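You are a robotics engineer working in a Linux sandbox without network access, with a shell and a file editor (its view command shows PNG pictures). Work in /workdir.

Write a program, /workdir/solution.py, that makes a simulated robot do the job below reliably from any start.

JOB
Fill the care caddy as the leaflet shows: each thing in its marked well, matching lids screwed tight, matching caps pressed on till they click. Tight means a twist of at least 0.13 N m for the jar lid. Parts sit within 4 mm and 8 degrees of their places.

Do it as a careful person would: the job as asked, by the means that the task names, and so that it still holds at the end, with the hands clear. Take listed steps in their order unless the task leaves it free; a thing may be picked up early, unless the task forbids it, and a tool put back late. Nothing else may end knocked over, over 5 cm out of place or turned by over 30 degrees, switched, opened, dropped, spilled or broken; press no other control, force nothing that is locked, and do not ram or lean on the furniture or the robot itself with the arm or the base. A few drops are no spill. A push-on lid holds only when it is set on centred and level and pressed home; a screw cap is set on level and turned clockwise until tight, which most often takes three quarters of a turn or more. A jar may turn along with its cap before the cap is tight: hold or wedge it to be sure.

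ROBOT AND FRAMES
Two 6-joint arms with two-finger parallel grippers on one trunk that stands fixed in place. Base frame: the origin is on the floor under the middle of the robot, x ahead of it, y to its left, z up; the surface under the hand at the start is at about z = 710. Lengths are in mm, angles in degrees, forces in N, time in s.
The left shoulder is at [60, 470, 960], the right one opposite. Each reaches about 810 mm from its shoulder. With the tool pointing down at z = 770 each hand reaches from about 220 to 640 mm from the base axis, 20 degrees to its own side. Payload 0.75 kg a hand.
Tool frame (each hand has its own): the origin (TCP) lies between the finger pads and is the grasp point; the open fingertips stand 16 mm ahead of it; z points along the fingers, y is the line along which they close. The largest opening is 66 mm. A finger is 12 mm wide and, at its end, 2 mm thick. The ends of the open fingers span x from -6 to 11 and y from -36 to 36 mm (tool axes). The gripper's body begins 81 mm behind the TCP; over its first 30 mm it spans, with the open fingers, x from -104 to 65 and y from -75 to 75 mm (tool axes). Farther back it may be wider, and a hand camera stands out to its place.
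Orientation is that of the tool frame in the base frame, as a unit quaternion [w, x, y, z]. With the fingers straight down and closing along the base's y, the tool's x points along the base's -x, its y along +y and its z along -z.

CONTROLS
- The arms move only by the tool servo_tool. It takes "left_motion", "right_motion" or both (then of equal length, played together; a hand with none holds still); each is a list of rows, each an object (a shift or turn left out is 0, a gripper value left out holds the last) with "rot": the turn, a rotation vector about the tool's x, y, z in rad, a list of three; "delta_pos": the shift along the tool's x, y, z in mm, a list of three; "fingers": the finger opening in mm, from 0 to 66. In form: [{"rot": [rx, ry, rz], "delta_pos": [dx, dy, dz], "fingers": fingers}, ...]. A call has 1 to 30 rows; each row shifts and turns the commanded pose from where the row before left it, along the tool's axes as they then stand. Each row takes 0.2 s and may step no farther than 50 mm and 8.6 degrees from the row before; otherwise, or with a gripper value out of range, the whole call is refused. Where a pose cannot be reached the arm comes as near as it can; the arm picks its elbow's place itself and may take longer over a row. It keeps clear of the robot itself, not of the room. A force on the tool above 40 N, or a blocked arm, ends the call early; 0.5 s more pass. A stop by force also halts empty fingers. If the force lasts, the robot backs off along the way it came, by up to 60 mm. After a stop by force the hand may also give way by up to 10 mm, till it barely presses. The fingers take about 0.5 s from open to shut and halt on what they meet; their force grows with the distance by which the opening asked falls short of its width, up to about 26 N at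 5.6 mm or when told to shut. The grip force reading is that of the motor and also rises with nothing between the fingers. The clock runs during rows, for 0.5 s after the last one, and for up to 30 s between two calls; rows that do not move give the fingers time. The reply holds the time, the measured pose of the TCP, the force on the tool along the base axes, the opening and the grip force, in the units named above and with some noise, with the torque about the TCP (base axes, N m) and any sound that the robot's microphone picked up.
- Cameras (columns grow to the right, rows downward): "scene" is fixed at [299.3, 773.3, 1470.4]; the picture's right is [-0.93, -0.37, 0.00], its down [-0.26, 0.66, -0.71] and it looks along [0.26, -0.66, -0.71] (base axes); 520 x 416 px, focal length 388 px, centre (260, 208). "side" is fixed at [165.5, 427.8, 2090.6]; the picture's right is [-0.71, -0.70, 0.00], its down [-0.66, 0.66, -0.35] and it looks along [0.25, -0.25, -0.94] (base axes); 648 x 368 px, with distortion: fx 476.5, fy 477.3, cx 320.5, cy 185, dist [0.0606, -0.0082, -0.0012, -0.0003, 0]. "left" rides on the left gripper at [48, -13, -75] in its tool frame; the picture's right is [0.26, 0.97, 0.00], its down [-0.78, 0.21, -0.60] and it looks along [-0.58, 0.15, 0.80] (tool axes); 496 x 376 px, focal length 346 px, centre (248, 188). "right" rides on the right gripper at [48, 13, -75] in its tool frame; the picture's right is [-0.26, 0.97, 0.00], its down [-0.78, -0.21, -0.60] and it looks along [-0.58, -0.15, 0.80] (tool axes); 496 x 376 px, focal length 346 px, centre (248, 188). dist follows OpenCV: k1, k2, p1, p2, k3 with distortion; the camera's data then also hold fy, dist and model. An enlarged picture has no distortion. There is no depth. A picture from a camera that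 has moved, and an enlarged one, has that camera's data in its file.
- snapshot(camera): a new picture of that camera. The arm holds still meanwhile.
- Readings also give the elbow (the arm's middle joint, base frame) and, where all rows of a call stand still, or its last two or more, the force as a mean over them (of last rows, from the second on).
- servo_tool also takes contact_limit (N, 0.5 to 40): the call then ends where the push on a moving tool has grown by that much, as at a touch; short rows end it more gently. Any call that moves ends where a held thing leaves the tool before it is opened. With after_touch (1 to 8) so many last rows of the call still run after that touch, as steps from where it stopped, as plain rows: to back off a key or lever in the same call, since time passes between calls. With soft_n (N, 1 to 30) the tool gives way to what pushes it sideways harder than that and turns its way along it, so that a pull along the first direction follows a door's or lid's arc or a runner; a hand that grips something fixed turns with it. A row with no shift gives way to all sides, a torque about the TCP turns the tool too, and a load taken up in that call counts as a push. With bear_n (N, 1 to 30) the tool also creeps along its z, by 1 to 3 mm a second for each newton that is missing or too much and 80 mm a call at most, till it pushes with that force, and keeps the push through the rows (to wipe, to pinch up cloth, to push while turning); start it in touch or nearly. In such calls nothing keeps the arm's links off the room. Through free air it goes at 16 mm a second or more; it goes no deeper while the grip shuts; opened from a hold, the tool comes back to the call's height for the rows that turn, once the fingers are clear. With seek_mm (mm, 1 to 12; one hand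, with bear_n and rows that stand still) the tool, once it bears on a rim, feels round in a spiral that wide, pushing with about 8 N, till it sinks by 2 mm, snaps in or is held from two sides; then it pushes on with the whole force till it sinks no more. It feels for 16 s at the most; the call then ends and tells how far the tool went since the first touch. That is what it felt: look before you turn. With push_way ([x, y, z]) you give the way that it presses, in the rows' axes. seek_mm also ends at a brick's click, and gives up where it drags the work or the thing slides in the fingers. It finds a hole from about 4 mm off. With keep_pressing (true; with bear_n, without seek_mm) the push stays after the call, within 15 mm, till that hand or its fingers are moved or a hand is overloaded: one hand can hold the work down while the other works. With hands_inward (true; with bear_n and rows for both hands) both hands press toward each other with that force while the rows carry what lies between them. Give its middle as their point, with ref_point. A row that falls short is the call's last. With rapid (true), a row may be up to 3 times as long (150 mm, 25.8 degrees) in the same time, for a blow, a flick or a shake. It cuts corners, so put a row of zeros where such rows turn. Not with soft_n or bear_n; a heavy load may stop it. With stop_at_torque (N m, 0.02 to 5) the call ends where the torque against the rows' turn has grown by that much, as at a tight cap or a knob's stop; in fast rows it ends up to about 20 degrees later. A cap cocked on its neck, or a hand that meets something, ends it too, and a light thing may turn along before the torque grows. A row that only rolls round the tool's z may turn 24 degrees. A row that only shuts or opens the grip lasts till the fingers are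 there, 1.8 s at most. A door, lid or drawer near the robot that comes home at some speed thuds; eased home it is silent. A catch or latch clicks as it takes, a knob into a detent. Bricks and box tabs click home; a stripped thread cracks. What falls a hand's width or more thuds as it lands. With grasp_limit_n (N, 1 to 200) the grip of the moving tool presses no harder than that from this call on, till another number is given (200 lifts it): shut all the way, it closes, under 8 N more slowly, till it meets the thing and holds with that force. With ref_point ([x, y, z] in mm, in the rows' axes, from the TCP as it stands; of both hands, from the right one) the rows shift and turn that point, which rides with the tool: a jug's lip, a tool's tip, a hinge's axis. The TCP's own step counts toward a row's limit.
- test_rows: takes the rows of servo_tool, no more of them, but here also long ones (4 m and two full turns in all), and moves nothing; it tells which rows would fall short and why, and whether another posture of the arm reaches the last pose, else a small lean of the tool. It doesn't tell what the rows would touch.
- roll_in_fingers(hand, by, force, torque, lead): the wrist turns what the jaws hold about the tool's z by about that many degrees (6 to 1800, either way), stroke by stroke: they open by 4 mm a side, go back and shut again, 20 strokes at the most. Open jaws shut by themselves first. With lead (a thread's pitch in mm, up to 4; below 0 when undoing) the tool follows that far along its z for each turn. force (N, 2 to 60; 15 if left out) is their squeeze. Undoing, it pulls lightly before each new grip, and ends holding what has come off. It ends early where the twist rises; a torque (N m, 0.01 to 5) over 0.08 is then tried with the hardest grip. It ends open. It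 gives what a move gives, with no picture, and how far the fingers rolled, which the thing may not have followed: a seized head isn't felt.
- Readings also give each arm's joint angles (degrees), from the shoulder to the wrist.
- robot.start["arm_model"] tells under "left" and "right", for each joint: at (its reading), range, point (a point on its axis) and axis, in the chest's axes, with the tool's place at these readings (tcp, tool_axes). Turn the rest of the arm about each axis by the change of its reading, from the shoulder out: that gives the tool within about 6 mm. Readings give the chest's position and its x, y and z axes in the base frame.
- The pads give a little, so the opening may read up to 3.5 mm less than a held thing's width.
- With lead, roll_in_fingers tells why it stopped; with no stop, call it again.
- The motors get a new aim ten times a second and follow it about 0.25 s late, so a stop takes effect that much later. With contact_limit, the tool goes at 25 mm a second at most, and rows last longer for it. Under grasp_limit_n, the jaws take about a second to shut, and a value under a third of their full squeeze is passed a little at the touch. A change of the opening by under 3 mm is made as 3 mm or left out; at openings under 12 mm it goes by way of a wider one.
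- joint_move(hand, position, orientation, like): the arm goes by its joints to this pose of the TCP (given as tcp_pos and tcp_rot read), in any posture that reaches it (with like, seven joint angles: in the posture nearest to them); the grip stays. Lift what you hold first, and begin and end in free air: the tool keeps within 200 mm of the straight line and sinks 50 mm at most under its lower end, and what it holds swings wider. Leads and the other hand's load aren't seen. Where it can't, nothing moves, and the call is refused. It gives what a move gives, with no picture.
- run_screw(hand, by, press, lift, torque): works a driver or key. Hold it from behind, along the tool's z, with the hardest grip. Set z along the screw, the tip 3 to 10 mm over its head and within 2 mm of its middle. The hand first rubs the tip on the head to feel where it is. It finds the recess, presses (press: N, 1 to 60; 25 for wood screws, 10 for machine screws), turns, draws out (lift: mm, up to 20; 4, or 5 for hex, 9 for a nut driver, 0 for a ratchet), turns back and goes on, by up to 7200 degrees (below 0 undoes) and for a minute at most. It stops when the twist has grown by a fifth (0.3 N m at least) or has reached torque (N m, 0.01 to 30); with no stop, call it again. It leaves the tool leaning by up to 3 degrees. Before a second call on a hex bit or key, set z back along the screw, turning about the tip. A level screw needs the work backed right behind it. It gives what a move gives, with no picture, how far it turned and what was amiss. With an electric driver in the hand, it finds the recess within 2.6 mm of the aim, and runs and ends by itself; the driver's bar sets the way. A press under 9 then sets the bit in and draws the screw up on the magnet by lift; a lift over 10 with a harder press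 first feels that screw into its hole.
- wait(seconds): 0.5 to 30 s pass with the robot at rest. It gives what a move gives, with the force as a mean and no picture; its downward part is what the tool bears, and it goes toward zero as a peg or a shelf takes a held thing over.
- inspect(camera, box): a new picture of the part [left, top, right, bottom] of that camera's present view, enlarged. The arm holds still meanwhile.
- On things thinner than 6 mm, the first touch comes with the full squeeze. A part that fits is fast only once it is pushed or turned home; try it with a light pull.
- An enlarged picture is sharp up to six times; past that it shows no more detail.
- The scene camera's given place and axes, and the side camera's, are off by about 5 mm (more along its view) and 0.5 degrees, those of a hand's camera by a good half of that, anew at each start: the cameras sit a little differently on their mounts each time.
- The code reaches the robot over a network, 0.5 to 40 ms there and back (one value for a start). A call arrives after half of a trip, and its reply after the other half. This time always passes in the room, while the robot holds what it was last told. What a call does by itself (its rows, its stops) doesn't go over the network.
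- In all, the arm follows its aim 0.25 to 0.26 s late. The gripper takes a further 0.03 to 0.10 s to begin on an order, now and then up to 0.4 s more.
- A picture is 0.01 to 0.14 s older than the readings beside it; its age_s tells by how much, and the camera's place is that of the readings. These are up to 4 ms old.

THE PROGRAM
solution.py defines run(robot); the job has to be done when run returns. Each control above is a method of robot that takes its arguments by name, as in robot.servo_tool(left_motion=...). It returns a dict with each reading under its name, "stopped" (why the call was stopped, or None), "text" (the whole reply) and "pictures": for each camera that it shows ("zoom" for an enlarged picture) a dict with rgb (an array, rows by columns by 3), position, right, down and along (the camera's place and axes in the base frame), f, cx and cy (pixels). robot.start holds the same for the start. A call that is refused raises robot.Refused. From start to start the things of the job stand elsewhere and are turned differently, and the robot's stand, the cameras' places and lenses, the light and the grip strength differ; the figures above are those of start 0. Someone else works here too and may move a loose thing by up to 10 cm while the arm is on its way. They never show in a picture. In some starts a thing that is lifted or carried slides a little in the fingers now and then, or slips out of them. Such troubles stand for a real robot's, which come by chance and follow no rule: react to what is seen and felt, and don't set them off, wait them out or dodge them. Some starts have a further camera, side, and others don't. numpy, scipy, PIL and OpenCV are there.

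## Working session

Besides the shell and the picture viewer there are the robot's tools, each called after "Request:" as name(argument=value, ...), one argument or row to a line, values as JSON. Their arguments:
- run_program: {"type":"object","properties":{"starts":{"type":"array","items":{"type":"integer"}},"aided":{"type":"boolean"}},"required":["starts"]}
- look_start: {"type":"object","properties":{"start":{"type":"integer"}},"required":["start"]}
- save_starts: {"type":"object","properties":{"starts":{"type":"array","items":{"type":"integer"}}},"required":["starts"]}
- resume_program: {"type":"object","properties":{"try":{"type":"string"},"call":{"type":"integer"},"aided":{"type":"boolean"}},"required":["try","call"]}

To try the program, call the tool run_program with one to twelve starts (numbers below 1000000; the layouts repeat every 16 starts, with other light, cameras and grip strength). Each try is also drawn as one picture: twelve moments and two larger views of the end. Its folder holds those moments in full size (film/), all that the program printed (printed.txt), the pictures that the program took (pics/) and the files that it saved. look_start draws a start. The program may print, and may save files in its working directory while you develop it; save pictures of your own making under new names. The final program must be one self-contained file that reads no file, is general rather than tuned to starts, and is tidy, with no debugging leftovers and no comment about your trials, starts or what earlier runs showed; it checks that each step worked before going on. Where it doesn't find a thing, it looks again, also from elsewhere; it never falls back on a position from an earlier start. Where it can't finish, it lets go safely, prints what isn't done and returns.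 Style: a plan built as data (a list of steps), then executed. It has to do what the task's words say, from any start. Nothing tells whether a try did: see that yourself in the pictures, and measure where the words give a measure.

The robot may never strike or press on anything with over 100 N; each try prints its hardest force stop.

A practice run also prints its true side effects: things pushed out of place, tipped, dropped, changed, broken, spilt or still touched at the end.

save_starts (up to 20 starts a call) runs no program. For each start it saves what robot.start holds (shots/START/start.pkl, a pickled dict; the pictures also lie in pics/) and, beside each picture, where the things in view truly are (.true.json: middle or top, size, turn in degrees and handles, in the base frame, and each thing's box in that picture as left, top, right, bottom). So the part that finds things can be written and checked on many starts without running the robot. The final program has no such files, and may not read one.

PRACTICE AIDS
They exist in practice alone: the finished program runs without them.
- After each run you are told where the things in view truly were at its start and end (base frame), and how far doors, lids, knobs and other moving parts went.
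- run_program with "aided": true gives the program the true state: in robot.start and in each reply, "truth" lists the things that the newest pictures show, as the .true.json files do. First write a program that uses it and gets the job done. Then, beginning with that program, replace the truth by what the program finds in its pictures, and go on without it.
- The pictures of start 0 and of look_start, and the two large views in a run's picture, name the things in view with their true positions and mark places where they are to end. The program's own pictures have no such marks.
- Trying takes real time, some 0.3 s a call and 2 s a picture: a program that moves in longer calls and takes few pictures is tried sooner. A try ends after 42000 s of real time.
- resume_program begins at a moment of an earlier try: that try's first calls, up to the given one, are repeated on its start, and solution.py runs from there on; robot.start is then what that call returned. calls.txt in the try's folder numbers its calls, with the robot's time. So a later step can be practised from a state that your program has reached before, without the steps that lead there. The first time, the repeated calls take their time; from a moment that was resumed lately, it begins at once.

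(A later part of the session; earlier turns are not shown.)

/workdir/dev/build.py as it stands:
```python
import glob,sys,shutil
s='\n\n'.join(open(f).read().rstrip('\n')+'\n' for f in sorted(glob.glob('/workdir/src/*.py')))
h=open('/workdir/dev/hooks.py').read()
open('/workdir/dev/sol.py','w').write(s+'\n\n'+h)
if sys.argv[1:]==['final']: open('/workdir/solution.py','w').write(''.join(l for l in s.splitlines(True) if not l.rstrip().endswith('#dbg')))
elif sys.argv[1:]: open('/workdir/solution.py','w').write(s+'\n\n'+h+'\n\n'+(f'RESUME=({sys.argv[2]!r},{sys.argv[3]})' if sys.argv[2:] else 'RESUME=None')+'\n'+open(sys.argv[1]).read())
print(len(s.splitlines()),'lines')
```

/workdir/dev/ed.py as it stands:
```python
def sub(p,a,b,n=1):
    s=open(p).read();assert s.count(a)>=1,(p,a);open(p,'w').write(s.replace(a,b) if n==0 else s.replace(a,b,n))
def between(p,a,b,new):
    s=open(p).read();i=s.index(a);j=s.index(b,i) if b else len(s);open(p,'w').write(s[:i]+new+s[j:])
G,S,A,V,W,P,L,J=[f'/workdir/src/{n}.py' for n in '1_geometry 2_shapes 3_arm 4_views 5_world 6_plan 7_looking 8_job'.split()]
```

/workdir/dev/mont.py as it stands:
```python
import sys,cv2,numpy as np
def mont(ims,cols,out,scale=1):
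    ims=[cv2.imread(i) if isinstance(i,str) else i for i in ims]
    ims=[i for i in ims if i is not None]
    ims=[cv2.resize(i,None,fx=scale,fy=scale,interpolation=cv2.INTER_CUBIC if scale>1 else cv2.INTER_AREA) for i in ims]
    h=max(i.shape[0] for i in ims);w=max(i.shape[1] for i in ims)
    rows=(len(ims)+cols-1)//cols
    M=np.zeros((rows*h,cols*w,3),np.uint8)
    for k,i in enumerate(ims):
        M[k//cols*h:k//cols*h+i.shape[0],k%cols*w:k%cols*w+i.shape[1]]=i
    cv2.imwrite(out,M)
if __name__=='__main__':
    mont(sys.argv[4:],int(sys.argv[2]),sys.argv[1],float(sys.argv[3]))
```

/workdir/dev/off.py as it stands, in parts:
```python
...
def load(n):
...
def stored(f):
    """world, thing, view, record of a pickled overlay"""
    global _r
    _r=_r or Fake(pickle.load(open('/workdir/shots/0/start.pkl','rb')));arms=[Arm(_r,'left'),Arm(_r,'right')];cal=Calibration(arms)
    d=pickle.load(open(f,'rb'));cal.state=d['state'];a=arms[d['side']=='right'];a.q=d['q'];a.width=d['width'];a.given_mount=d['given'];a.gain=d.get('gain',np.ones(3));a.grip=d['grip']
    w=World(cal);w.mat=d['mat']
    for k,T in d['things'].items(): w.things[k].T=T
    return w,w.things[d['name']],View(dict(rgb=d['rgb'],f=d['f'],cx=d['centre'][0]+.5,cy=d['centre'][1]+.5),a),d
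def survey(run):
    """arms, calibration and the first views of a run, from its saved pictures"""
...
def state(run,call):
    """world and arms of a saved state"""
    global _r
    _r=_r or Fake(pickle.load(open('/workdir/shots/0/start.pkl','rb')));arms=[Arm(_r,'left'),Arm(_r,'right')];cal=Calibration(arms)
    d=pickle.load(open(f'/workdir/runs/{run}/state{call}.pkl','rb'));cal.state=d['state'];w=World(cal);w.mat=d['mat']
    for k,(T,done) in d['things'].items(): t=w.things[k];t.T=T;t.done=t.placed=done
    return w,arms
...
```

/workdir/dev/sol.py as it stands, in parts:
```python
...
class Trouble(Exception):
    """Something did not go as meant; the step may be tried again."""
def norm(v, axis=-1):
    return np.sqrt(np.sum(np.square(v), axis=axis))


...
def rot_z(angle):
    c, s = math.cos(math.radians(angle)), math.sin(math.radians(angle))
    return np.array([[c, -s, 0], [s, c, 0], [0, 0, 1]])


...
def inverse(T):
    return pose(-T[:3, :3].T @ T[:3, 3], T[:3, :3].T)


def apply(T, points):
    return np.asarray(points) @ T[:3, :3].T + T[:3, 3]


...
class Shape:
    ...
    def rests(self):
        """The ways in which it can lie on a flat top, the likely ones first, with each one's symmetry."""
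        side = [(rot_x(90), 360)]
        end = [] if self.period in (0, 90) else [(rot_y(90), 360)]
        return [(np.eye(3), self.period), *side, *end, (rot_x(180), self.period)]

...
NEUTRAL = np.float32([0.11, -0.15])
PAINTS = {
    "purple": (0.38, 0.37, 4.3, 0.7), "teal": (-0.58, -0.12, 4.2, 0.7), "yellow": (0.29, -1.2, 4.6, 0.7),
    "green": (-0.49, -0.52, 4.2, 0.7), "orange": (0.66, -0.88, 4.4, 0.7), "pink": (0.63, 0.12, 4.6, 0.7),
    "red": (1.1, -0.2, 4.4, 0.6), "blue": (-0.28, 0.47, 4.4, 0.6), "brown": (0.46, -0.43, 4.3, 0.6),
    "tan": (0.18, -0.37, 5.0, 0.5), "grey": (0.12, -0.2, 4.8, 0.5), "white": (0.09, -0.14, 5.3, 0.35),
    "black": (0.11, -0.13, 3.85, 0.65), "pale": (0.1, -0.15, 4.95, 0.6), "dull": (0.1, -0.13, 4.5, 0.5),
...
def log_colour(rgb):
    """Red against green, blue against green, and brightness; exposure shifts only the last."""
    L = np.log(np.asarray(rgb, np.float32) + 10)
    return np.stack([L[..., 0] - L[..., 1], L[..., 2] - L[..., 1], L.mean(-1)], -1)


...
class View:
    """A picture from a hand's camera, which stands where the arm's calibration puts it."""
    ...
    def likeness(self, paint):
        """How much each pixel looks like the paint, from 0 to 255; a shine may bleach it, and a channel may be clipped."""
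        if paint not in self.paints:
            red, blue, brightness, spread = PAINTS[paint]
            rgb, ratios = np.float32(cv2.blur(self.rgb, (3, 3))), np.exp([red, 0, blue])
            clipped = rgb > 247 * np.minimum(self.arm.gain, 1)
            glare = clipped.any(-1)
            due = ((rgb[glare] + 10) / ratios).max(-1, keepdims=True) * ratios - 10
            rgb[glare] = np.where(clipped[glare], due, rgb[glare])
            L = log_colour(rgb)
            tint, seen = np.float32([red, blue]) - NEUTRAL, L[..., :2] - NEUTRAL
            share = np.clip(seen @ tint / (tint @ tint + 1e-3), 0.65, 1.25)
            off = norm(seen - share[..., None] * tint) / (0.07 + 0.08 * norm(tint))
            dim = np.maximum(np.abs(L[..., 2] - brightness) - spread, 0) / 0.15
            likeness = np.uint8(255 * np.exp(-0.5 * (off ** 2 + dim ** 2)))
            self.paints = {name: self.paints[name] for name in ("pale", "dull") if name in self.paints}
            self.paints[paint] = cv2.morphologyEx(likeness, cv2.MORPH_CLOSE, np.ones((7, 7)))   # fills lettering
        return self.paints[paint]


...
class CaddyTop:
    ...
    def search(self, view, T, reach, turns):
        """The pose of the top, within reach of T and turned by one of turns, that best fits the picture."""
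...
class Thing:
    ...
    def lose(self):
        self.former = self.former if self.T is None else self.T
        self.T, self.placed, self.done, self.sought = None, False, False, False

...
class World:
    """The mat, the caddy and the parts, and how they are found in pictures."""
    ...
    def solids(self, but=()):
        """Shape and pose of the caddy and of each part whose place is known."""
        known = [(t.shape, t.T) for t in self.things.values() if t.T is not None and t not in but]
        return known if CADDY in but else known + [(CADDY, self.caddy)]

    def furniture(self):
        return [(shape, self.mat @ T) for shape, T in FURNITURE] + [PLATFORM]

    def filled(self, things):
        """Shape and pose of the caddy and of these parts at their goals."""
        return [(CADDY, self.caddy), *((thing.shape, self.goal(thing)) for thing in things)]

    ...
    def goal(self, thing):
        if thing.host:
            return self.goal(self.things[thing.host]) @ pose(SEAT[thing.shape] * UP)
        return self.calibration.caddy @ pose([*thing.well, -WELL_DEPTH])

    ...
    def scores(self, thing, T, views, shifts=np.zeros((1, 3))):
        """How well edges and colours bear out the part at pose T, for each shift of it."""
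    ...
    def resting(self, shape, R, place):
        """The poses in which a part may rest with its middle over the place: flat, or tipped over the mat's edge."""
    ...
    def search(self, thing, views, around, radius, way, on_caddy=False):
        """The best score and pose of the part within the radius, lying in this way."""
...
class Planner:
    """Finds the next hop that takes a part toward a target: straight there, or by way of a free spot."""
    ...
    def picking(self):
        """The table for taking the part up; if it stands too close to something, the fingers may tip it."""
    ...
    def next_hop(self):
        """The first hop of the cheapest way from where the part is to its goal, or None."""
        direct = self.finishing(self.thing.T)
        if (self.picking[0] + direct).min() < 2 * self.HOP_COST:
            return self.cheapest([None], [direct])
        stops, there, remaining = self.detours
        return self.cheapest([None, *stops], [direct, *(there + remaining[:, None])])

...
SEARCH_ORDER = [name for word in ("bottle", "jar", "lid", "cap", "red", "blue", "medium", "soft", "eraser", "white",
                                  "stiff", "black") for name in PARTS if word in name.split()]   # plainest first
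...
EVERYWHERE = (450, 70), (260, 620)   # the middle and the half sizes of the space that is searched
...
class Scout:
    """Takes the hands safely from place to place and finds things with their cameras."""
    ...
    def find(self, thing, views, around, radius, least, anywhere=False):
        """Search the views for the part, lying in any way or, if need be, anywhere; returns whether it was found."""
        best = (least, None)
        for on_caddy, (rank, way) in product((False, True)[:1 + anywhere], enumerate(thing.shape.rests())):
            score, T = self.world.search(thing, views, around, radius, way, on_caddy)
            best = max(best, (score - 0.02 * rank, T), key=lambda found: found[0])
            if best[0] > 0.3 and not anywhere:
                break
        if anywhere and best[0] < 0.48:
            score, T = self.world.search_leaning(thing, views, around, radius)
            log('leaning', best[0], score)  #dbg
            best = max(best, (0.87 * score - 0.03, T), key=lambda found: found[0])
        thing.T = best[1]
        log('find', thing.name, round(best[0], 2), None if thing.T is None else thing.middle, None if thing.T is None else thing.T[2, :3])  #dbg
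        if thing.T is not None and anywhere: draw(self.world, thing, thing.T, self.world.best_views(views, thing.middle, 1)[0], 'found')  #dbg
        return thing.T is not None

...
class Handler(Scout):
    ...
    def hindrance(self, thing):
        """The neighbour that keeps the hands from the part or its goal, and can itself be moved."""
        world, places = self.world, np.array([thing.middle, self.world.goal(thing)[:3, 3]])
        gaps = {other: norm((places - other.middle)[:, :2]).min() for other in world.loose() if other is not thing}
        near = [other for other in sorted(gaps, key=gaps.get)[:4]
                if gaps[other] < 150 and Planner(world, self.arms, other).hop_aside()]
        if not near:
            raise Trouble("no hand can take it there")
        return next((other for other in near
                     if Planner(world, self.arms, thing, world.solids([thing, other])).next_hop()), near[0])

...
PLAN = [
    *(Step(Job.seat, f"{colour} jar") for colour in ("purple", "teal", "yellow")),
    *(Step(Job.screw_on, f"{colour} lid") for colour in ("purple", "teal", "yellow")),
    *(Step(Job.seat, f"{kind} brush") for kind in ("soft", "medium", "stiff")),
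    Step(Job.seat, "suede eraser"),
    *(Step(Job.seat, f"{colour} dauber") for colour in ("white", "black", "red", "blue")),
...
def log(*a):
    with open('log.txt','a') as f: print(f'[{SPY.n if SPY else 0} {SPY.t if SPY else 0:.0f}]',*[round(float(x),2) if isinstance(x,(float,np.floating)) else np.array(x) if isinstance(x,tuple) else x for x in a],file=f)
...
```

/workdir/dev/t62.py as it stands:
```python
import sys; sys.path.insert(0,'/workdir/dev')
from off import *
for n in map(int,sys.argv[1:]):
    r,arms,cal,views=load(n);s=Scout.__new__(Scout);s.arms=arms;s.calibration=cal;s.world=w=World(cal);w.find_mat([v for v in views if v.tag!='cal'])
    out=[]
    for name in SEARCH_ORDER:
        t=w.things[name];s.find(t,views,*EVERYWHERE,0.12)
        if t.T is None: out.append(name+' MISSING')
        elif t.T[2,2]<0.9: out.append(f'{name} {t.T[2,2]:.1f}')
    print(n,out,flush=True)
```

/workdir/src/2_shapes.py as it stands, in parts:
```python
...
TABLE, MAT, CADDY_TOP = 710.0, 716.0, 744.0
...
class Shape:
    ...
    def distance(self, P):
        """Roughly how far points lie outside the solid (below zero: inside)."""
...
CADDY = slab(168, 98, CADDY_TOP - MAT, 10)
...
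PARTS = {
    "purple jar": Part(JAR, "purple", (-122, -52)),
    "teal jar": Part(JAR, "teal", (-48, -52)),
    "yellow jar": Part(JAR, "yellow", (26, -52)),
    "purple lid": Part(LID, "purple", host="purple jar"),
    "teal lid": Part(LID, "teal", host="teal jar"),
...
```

```bash
cd /workdir; cat > dev/t66.py <<'E'
"""colour score of true poses in stored close views, for variants of likeness"""
import sys; sys.path.insert(0,'/workdir/dev')
from off import *
import sol,collections
old=View.likeness
def variant(least,bleach):
  def likeness(self, paint):
        if paint not in self.paints:
            red, blue, brightness, spread = PAINTS[paint]
            rgb, tint = np.float32(cv2.blur(self.rgb, (3, 3))), np.float32([red, blue]) - NEUTRAL
            ratios = np.exp(np.insert(NEUTRAL + bleach * tint, 1, 0))
            clipped = rgb > 247 * np.minimum(self.arm.gain, 1)
            glare = clipped.any(-1)
            levels = (rgb[glare] + 10) / ratios
            level = np.maximum((levels * clipped[glare]).max(-1), levels.min(-1, where=~clipped[glare], initial=1e4))
            rgb[glare] = np.where(clipped[glare], level[:, None] * ratios - 10, rgb[glare])
            L = log_colour(rgb)
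            seen = L[..., :2] - NEUTRAL
            share = np.clip(seen @ tint / (tint @ tint + 1e-3), np.where(glare, least, 0.65), 1.25)
            off = norm(seen - share[..., None] * tint) / (0.07 + 0.08 * norm(tint))
            dim = np.maximum(np.abs(L[..., 2] - brightness) - spread, 0) / 0.15
            self.paints[paint] = cv2.morphologyEx(np.uint8(255 * np.exp(-0.5 * (off ** 2 + dim ** 2))), cv2.MORPH_CLOSE, np.ones((7, 7)))
        return self.paints[paint]
  return likeness
VAR=[old,variant(.65,1),variant(.5,.7),variant(.4,.6)]
if __name__=='__main__':
  res=collections.defaultdict(list)
  for f in sorted(glob.glob('/workdir/runs/029*/d/*_check.pkl')+glob.glob('/workdir/runs/03[06]*/d/*_check.pkl')):
    try: w,t,v,d=stored(f)
    except Exception: continue
    row=[]
    for fn in VAR:
        View.likeness=fn;v.paints={};e,c=w.scores(t,d['T'],[v]);row.append(c[0])
    if e[0]>0.4: res[t.colour].append(row)
  for k,r in res.items(): r=np.array(r);print(k,len(r),'p5',np.percentile(r,5,0),'p20',np.percentile(r,20,0),'mean',r.mean(0))
  arms,cal,views,d=survey('/workdir/runs/036_start232');w=World(cal);w.mat=d['mat'];t=w.things['yellow lid']
  for fn in VAR:
    View.likeness=fn
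    for v in views: v.paints={}
    sc,T=w.search(t,views,*EVERYWHERE,t.shape.rests()[0]);print(sc,apply(T,t.shape.middle))
E
time python3 dev/t66.py
```

```text
pink 63 p5 [0.49 0.38 0.34 0.34] p20 [0.65 0.63 0.62 0.61] mean [0.77 0.75 0.74 0.74]
purple 121 p5 [0.65 0.65 0.65 0.65] p20 [0.71 0.71 0.71 0.71] mean [0.79 0.79 0.79 0.79]
teal 87 p5 [0.6 0.6 0.6 0.6] p20 [0.68 0.68 0.68 0.68] mean [0.78 0.78 0.78 0.78]
yellow 67 p5 [0.48 0.56 0.56 0.56] p20 [0.59 0.63 0.63 0.63] mean [0.75 0.78 0.78 0.78]
tan 46 p5 [0.71 0.85 0.81 0.8 ] p20 [0.87 0.87 0.87 0.87] mean [0.88 0.89 0.89 0.89]
brown 43 p5 [0.57 0.57 0.57 0.57] p20 [0.69 0.69 0.69 0.69] mean [0.73 0.73 0.73 0.73]
black 105 p5 [0.38 0.38 0.38 0.38] p20 [0.5 0.5 0.5 0.5] mean [0.64 0.64 0.64 0.64]
grey 24 p5 [0.82 0.82 0.82 0.82] p20 [0.84 0.84 0.84 0.84] mean [0.87 0.87 0.87 0.87]
white 36 p5 [0.38 0.38 0.38 0.38] p20 [0.5 0.5 0.5 0.5] mean [0.58 0.57 0.57 0.57]
red 26 p5 [0.75 0.75 0.76 0.76] p20 [0.76 0.76 0.76 0.77] mean [0.79 0.79 0.79 0.79]
blue 27 p5 [0.77 0.77 0.77 0.77] p20 [0.8 0.8 0.8 0.8] mean [0.82 0.82 0.82 0.82]
green 54 p5 [0.62 0.62 0.62 0.62] p20 [0.74 0.74 0.74 0.74] mean [0.78 0.78 0.78 0.78]
orange 58 p5 [0.36 0.52 0.58 0.58] p20 [0.63 0.63 0.65 0.65] mean [0.69 0.7  0.71 0.71]
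0.21749288210736692 [ 361.   -217.66  721.41]
0.5134519273010201 [ 361.01 -217.62  721.46]
0.6279109404160617 [ 361.01 -217.62  721.46]
0.6595180789373449 [ 361.01 -217.62  721.46]
real	2m3.216s
user	1m53.061s
sys	0m9.023s
```

```bash
cd /workdir; python3 - <<'E'
import sys; sys.path.insert(0,'/workdir/dev')
from ed import *
sub('dev/t66.py',"level = np.maximum((levels * clipped[glare]).max(-1), levels.min(-1, where=~clipped[glare], initial=1e4))",
"level = (levels * (clipped[glare] | clipped[glare][:, 1:2] | [False, True, False])).max(-1)")
sub('dev/t66.py',"VAR=[old,variant(.65,1),variant(.5,.7),variant(.4,.6)]","VAR=[old,variant(.65,1),variant(.5,1),variant(.5,.8)]")
sub('dev/t66.py',"    try: w,t,v,d=stored(f)","    if PARTS[pickle.load(open(f,'rb'))['name']].colour not in ('pink','yellow','orange','tan','red','white'): continue\n    try: w,t,v,d=stored(f)")
E
time python3 dev/t66.py
```

```text
pink 63 p5 [0.49 0.49 0.49 0.49] p20 [0.65 0.66 0.66 0.65] mean [0.77 0.77 0.77 0.77]
yellow 67 p5 [0.48 0.56 0.56 0.56] p20 [0.59 0.63 0.63 0.63] mean [0.75 0.78 0.78 0.78]
tan 46 p5 [0.71 0.85 0.85 0.85] p20 [0.87 0.87 0.87 0.88] mean [0.88 0.89 0.89 0.89]
white 36 p5 [0.38 0.38 0.38 0.38] p20 [0.5 0.5 0.5 0.5] mean [0.58 0.58 0.58 0.58]
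red 26 p5 [0.75 0.75 0.75 0.75] p20 [0.76 0.76 0.76 0.76] mean [0.79 0.79 0.79 0.79]
orange 58 p5 [0.36 0.52 0.52 0.6 ] p20 [0.63 0.64 0.64 0.65] mean [0.69 0.71 0.71 0.71]
0.21749288210736692 [ 361.   -217.66  721.41]
0.5134519273010201 [ 361.01 -217.62  721.46]
0.5659907512234186 [ 361.01 -217.62  721.46]
0.6045797603240953 [ 361.01 -217.62  721.46]
real	0m56.186s
user	0m51.704s
sys	0m4.491s
```

```bash
cd /workdir; python3 - <<'E'
import glob,re,collections,numpy as np
rows=collections.defaultdict(list)
for f in sorted(glob.glob('runs/0[23]*/log.txt')):
    if int(f[5:8])<23: continue
    cur=None
    for l in open(f):
        m=re.search(r'hop \w+ (\w+)',l)
        if m: cur=m[1]
        m=re.search(r'(lowered|stuck) off \[([^\]]+)\]',l)
        if m and cur: v=[float(x) for x in m[2].split()];rows[cur,m[1]].append((round(v[2],1),round(float(np.hypot(*v[:2])),1),f[5:-8]))
for k in sorted(rows):
    v=sorted(rows[k]);z=np.array([r[0] for r in v]);print(k,len(v),np.percentile(z,[0,5,50,95,100]).round(1))
print(sorted(rows['lid','lowered'])[-12:]);print(sorted(rows['lid','stuck']))
E
```

```text
('bottle', 'lowered') 97 [-1.2 -0.7 -0.2  0.5  1.1]
('brush', 'lowered') 91 [-5.  -1.8 -0.4  0.6  1.7]
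('brush', 'stuck') 78 [15.7 27.6 30.5 34.9 35.5]
('cap', 'lowered') 96 [0.5 0.9 1.6 2.5 3.9]
('cap', 'stuck') 20 [8.2 8.4 9.1 9.6 9.7]
('dauber', 'lowered') 131 [-1.  -0.5  0.6  1.4  2.1]
('dauber', 'stuck') 18 [11.  17.6 19.4 20.6 20.6]
('eraser', 'lowered') 32 [-2.6 -2.3 -1.6  2.3  8.2]
('eraser', 'stuck') 1 [13.5 13.5 13.5 13.5 13.5]
('jar', 'lowered') 89 [-1.1 -0.5  0.   0.5  1.2]
('jar', 'stuck') 1 [16. 16. 16. 16. 16.]
('lid', 'lowered') 91 [2.2 2.7 4.9 7.3 8.8]
('lid', 'stuck') 18 [ 7.   7.  10.  11.1 11.8]
[(5.4, 0.3, '030_start221'), (5.5, 0.6, '033_start224'), (5.5, 1.6, '024_start22'), (5.5, 2.3, '030_start218'), (5.6, 0.2, '024_start41'), (6.3, 3.7, '036_start232'), (7.1, 0.3, '029_start115'), (7.5, 2.2, '029_start28'), (8.4, 0.6, '029_start115'), (8.5, 1.8, '024_start22'), (8.7, 2.0, '024_start37'), (8.8, 2.2, '024_start41')]
[(7.0, 2.2, '036_start232'), (7.0, 2.6, '036_start232'), (7.1, 1.1, '036_start232'), (7.5, 3.4, '036_start232'), (7.6, 0.6, '036_start232'), (9.0, 0.4, '033_start224'), (9.0, 1.0, '030_start212'), (9.9, 1.9, '033_start224'), (10.0, 3.8, '033_start224'), (10.1, 1.8, '033_start224'), (10.1, 2.0, '033_start224'), (10.1, 3.3, '033_start224'), (10.2, 2.1, '033_start224'), (10.2, 2.8, '033_start224'), (10.4, 2.9, '033_start224'), (10.5, 1.5, '033_start224'), (11.0, 1.2, '033_start224'), (11.8, 2.0, '033_start224')]
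```

```bash
cd /workdir; python3 - <<'E'
import sys; sys.path.insert(0,'/workdir/dev')
from ed import *
sub(V,'''            due = ((rgb[glare] + 10) / ratios).max(-1, keepdims=True) * ratios - 10
''','''            guides = clipped[glare] | clipped[glare][:, 1:2] | [False, True, False]   # green is best, while it holds
            due = ((rgb[glare] + 10) / ratios * guides).max(-1, keepdims=True) * ratios - 10
''')
sub(J,'''        if not near:
            raise Trouble("no hand can take it there")''','''        if not near:
            thing.lose()   # it may have been mistaken
            raise Trouble("no hand can take it there")''')
sub(L,"if anywhere and best[0] < 0.48:","if anywhere and best[0] < 0.6:")
E
python3 dev/build.py; for r in runs/02[014]_* runs/030* runs/036*; do echo "$r: $(grep -c 'left the tool\|slipped out' $r/printed.txt) | $(grep 'left the tool\|slipped out' $r/printed.txt | cut -d: -f1 | tr '\n' ',') | $(tail -1 $r/printed.txt | cut -c1-60)"; done
```

```text
2224 lines
runs/020_start1: 1 | purple jar, | The caddy is filled.
runs/020_start14: 0 |  | The caddy is filled.
runs/020_start7: 0 |  | The caddy is filled.
runs/020_start9: 1 | purple jar, | The caddy is filled.
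runs/021_start17: 0 |  | The caddy is filled.
runs/021_start18: 0 |  | The caddy is filled.
runs/021_start27: 0 |  | The caddy is filled.
runs/021_start29: 1 | purple jar, | The caddy is filled.
runs/021_start31: 0 |  | The caddy is filled.
runs/021_start36: 0 |  | The caddy is filled.
runs/024_start19: 0 |  | Not done: purple jar, teal jar, yellow jar, purple lid, teal
runs/024_start22: 0 |  | The caddy is filled.
runs/024_start24: 0 |  | The caddy is filled.
runs/024_start26: 0 |  | The caddy is filled.
runs/024_start28: 0 |  | 
runs/024_start37: 1 | protector bottle, | Not done: protector bottle, orange cap
runs/024_start39: 0 |  | 
runs/024_start41: 1 | teal jar, | The caddy is filled.
runs/030_start115: 2 | teal jar,soft brush, | The caddy is filled.
runs/030_start208: 0 |  | The caddy is filled.
runs/030_start210: 0 |  | The caddy is filled.
runs/030_start212: 4 | teal lid,teal lid,teal lid,teal lid, | Not done: suede eraser
runs/030_start213: 0 |  | The caddy is filled.
runs/030_start218: 0 |  | The caddy is filled.
runs/030_start221: 3 | yellow jar,stiff brush,stiff brush, | The caddy is filled.
runs/030_start223: 0 |  | Not done: stiff brush
runs/036_start225: 0 |  | The caddy is filled.
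runs/036_start226: 1 | stiff brush, | The caddy is filled.
runs/036_start227: 0 |  | The caddy is filled.
runs/036_start228: 2 | teal jar,stiff brush, | The caddy is filled.
runs/036_start229: 0 |  | The caddy is filled.
runs/036_start230: 1 | medium brush, | The caddy is filled.
runs/036_start231: 0 |  | The caddy is filled.
runs/036_start232: 1 | purple lid, | Not done: yellow lid
```

```bash
cd /workdir; cat > dev/t67.py <<'E'
"""find regression on the surveys of full runs: compares with the logged finds"""
import sys,re; sys.path.insert(0,'/workdir/dev')
from off import *
import sol
for run in sys.argv[1:]:
    arms,cal,views,d=survey(run);s=Scout.__new__(Scout);s.arms=arms;s.calibration=cal;s.world=w=World(cal);w.mat=d['mat'];got=[]
    sol.log=lambda *a: got.append(a) if a[0]=='find' else None
    old={}
    for l in open(run+'/log.txt'):
        m=re.match(r'\[\d+ \d+\] find (\w+ \w+) ([\d.]+) \[([^\]]+)\] \[([^\]]+)\]',l)
        if m and m[1] not in old: old[m[1]]=(float(m[2]),np.array(m[3].split(),float),np.array(m[4].split(),float))
    for name in SEARCH_ORDER: s.find(w.things[name],views,*EVERYWHERE,0.12)
    out=[]
    for _,name,sc,mid,ax in got:
        o=old.get(name)
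        if mid is None or o is None or norm(mid-o[1])>4 or abs(ax[2]-o[2][2])>.1 or sc<o[0]-.06 or sc<.28: out.append((name,sc,mid,ax,o))
    print(run,out,flush=True)
E
(python3 dev/t67.py runs/036_start2{25,26,27,28,29,30,31,32} > /tmp/a.txt 2>&1 &  python3 dev/t62.py 0 1 2 3 4 5 6 7 8 9 > /tmp/b.txt 2>&1; wait); cat /tmp/a.txt /tmp/b.txt
```

```text
runs/036_start225 [('purple lid', 0.49, array([ 431.65, -234.52,  723.1 ]), array([ 0., -0.,  1.]), (0.6, array([ 431.77, -235.98,  723.35]), array([0., 0., 1.])))]
runs/036_start226 [('purple lid', 0.74, array([ 232.08, -102.88,  717.04]), array([-0., -0.,  1.]), (0.83, array([ 233.1 , -104.11,  717.28]), array([ 0., -0.,  1.])))]
runs/036_start227 []
runs/036_start228 []
runs/036_start229 []
runs/036_start230 [('stiff brush', 0.25, array([380.44, 298.36, 735.66]), array([-0.,  0.,  1.]), (0.28, array([381.84, 299.81, 735.52]), array([-0., -0.,  1.])))]
runs/036_start231 [('stiff brush', 0.26, array([330.77, 336.6 , 732.98]), array([ 0.05, -0.07,  1.  ]), (0.31, array([330.58, 336.72, 732.96]), array([ 0.06, -0.06,  1.  ])))]
runs/036_start232 [('yellow lid', 0.51, array([ 361.01, -217.62,  721.46]), array([0.24, 0.  , 0.97]), (0.35, array([ 539.54, -163.8 ,  735.08]), array([0., 1., 0.]))), ('suede eraser', 0.53, array([ 436.41, -380.78,  731.95]), array([ 0.15, -0.02,  0.99]), (0.61, array([ 436.4, -380.1,  732.1]), array([ 0.16, -0.02,  0.99])))]
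0 []
1 ['medium brush -0.0', 'soft brush 0.0']
2 []
3 ['freshener bottle -0.0']
4 ['medium brush 0.0']
5 []
6 []
7 []
8 []
9 ['freshener bottle -0.0', 'stiff brush -0.0']
```

```bash
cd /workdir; cat dev/t54.py; cat dev/e11.py; cat dev/e9.py
```

```text
# planner coverage: each kind of part, each way of lying, random places within 100 mm of where it may stand
from off import *
import collections
rng=np.random.default_rng(int(sys.argv[1])); N=int(sys.argv[2]); names=[s.part for s in PLAN]
kinds=sys.argv[3].split(',') if sys.argv[3:] else ['jar','lid','brush','eraser','dauber','bottle','cap']
runs=[f.split('/')[3] for f in glob.glob('/workdir/runs/030*/log.txt')+glob.glob('/workdir/runs/029_start1[01][057]/log.txt')+glob.glob('/workdir/runs/021_start17/log.txt')]
def chain(w,arms,t):
    for k in range(6):
        h=Planner(w,arms,t).next_hop()
        if h is None: return -k-1
        if h.stop is None: return k+1
        t.T=h.stop
    return -9
for kind in kinds:
  for wi in range(4):
    res=[];bad=[]
    for n in range(N):
        run=runs[rng.integers(len(runs))];name=rng.choice([x for x in names if x.endswith(kind)])
        calls=[int(l.split()[3]) for l in open(f'/workdir/runs/{run}/log.txt') if 'SAVE' in l and l.strip().endswith(name)]
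        w,arms=state(run,calls[0]);t=w.things[name]
        if wi>=len(t.shape.rests()) or t.T is None: continue
        rest=t.shape.rests()[wi][0]
        base=t.middle if rng.random()<0.6 else np.array([rng.uniform(280,330),rng.uniform(-100,100),0])
        for _ in range(200):
            a=rng.uniform(0,6.3);p=base[:2]+rng.uniform(30,100)*np.array([np.cos(a),np.sin(a)])
            T=w.resting(t.shape,rot_z(rng.uniform(0,360))@rest,p)[0];c=apply(T,t.shape.corners[::2])
            lo=c.copy();lo[:,2]=730
            if all(s.distance(apply(inverse(S),lo)).min()>4 and s.distance(apply(inverse(S),c)).min()>4 for s,S in w.solids([t])+w.furniture()[1:]): break
        else: continue
        t.T=T;r=chain(w,arms,t)
        if r<0:
            t.T=T;pl=Planner(w,arms,t,w.filled([x for x in w.things.values() if x.placed]));r2=pl.next_hop() is not None
            bad.append((run[9:],name.split()[0],p.round().astype(int).tolist(),round(heading(T[:3,0 if wi in(0,3) or t.shape in (BRUSH,ERASER) else 2])),r,'clutter' if r2 else 'nopick' if np.isinf(pl.picking[0].min()) else 'noway'))
        res.append(r)
    if res: print(kind,'way',wi,f'{sum(r>0 for r in res)}/{len(res)}',np.mean([r for r in res if r>0] or [0]).round(1),*[b for b in bad if b[-1]!='clutter'][:6],'clutter',sum(b[-1]=='clutter' for b in bad),flush=True)
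import random
DROPS=[4]
_travel=Scout.travel
def travel(self,arm,goal,fingers=None):
    if arm.load and DROPS[0] and not self.troubled and random.random()<0.14:
        DROPS[0]-=1
        def follow(route,**kw):
            del arm.follow
            arm.follow(route[:max(1,int(len(route)*random.uniform(.15,1)))],**kw)
            log('FORCED DROP',arm.load.name,(arm.tool@arm.grip)[:3,3])
            arm.set_fingers(arm.width+8);arm.set_fingers(0);arm.stopped='forced drop';return False
        arm.follow=follow
    return _travel(self,arm,goal,fingers)
Scout.travel=travel
def run(robot):
    random.seed(int(robot.start['pictures']['left']['rgb'].sum()))
    job=begin(robot,RESUME)
    if RESUME or job.attempt("taking stock", job.take_stock):
        job.work(PLAN)
    job.attempt("withdrawing", job.withdraw)
    print("Not done: " + ", ".join(job.undone) if job.undone else "The caddy is filled.")
def run(robot):
    job=begin(robot,RESUME)
    if RESUME or job.attempt("taking stock", job.take_stock):
        job.work(PLAN)
    job.attempt("withdrawing", job.withdraw)
    print("Not done: " + ", ".join(job.undone) if job.undone else "The caddy is filled.")
```

```bash
cd /workdir; cat > dev/t68.py <<'E'
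# planner coverage for parts that lie on the caddy's top near their goal, or close beside the caddy
from off import *
import collections
rng=np.random.default_rng(int(sys.argv[1])); N=int(sys.argv[2]); names=[s.part for s in PLAN]
kinds=sys.argv[3].split(',')
runs=[f.split('/')[3] for f in glob.glob('/workdir/runs/030*/log.txt')+glob.glob('/workdir/runs/036*/log.txt')]
def chain(w,arms,t):
    for k in range(6):
        h=Planner(w,arms,t).next_hop()
        if h is None: return -k-1
        if h.stop is None: return k+1
        t.T=h.stop
    return -9
for kind in kinds:
  for wi in range(4):
    res=collections.defaultdict(list);bad=[]
    for n in range(N):
        run=runs[rng.integers(len(runs))];name=rng.choice([x for x in names if x.endswith(kind)])
        calls=[int(l.split()[3]) for l in open(f'/workdir/runs/{run}/log.txt') if 'SAVE' in l and l.strip().endswith(name)]
        w,arms=state(run,calls[0]);t=w.things[name]
        if wi>=len(t.shape.rests()) or t.T is None: continue
        rest=t.shape.rests()[wi][0];base=w.goal(t)[:3,3]
        for _ in range(300):
            p=base[:2]+rng.normal(0,55,2)
            T=w.resting(t.shape,rot_z(rng.uniform(0,360))@rest,p)[0];c=apply(T,np.r_[t.shape.corners[::2],t.shape.skin])
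            if all(s.distance(apply(inverse(S),c)).min()>(-.5 if s is CADDY else 1) for s,S in w.solids([t])+w.furniture()[1:]): break
        else: continue
        t.T=T;on=w.level(t.middle)==CADDY_TOP;r=chain(w,arms,t)
        if r<0:
            t.T=T;pl=Planner(w,arms,t,w.filled([x for x in w.things.values() if x.placed]));r2=pl.next_hop() is not None
            if r2: r=9
            else: bad.append((name.split()[0],apply(inverse(w.caddy),t.middle)[:2].round().astype(int).tolist(),r,'nopick' if np.isinf(pl.picking[0].min()) else 'noway'))
        res['on' if on else 'by'].append(r)
    if res: print(kind,'way',wi,*[f'{k} {sum(r>0 for r in v)}/{len(v)}' for k,v in res.items()],*bad[:5],flush=True)
E
(timeout 560 python3 dev/t68.py 1 14 jar,lid,brush > /tmp/a.txt 2>&1 & timeout 560 python3 dev/t68.py 2 14 dauber,bottle,cap,eraser > /tmp/b.txt 2>&1; wait); cat /tmp/a.txt /tmp/b.txt
```

```text
jar way 0 on 12/12 by 2/2
jar way 1 on 13/13 by 1/1
jar way 2 on 10/10 by 4/4
lid way 0 on 7/7 by 7/7
dauber way 0 on 8/8 by 5/6 ('red', [104, 137], -1, 'nopick')
dauber way 1 on 7/10 by 1/4 ('white', [-12, 92], -1, 'nopick') ('white', [-8, 151], -1, 'nopick') ('red', [99, 178], -1, 'nopick') ('black', [58, 90], -1, 'nopick') ('red', [-47, 44], -1, 'nopick')
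dauber way 2 on 7/7 by 3/7 ('white', [70, 137], -1, 'nopick') ('black', [76, 112], -1, 'nopick') ('red', [41, 160], -1, 'nopick') ('white', [-20, 133], -1, 'nopick')
```

```bash
cd /workdir; python3 dev/build.py dev/e9.py; rm -rf dev/src_037; cp -r src dev/src_037; python3 dev/names.py solution.py
```

```text
2224 lines
unused local corner in _mesh
unused local loop in _mesh
unused local half_length in slab
unused local half_width in slab
unused local corner in slab
unused local m in paced
unused local width in finger_corners
unused local side in finger_corners
unused local margin in finger_corners
unused local step in box_points
unused local width in hand_points
unused local view in edge_offsets
unused local lines in edge_offsets
unused local side in edge_offsets
unused local ring in balance
unused local circle in rim_shades
unused local thing in guesses
unused local views in guesses
unused local rate in guesses
unused local patch in search_leaning
unused local pad in search_held
unused local down in search_held
unused local skin in score
unused local cloud in best_views
unused local pad in grasps_of
unused local pivot in picking
unused local arm in best_stop
unused local grasp in best_stop
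unused local T in stroke
unused local grasps in best_stroke
unused local arm in worth
unused local distances in calibrate
unused local places in hindrance
never used: ['__getattr__', 'time']
unknown attrs: ['_replace', 'action', 'cost', 'grasp', 'opening', 'part', 'spin', 'stop']
longest line 217
```

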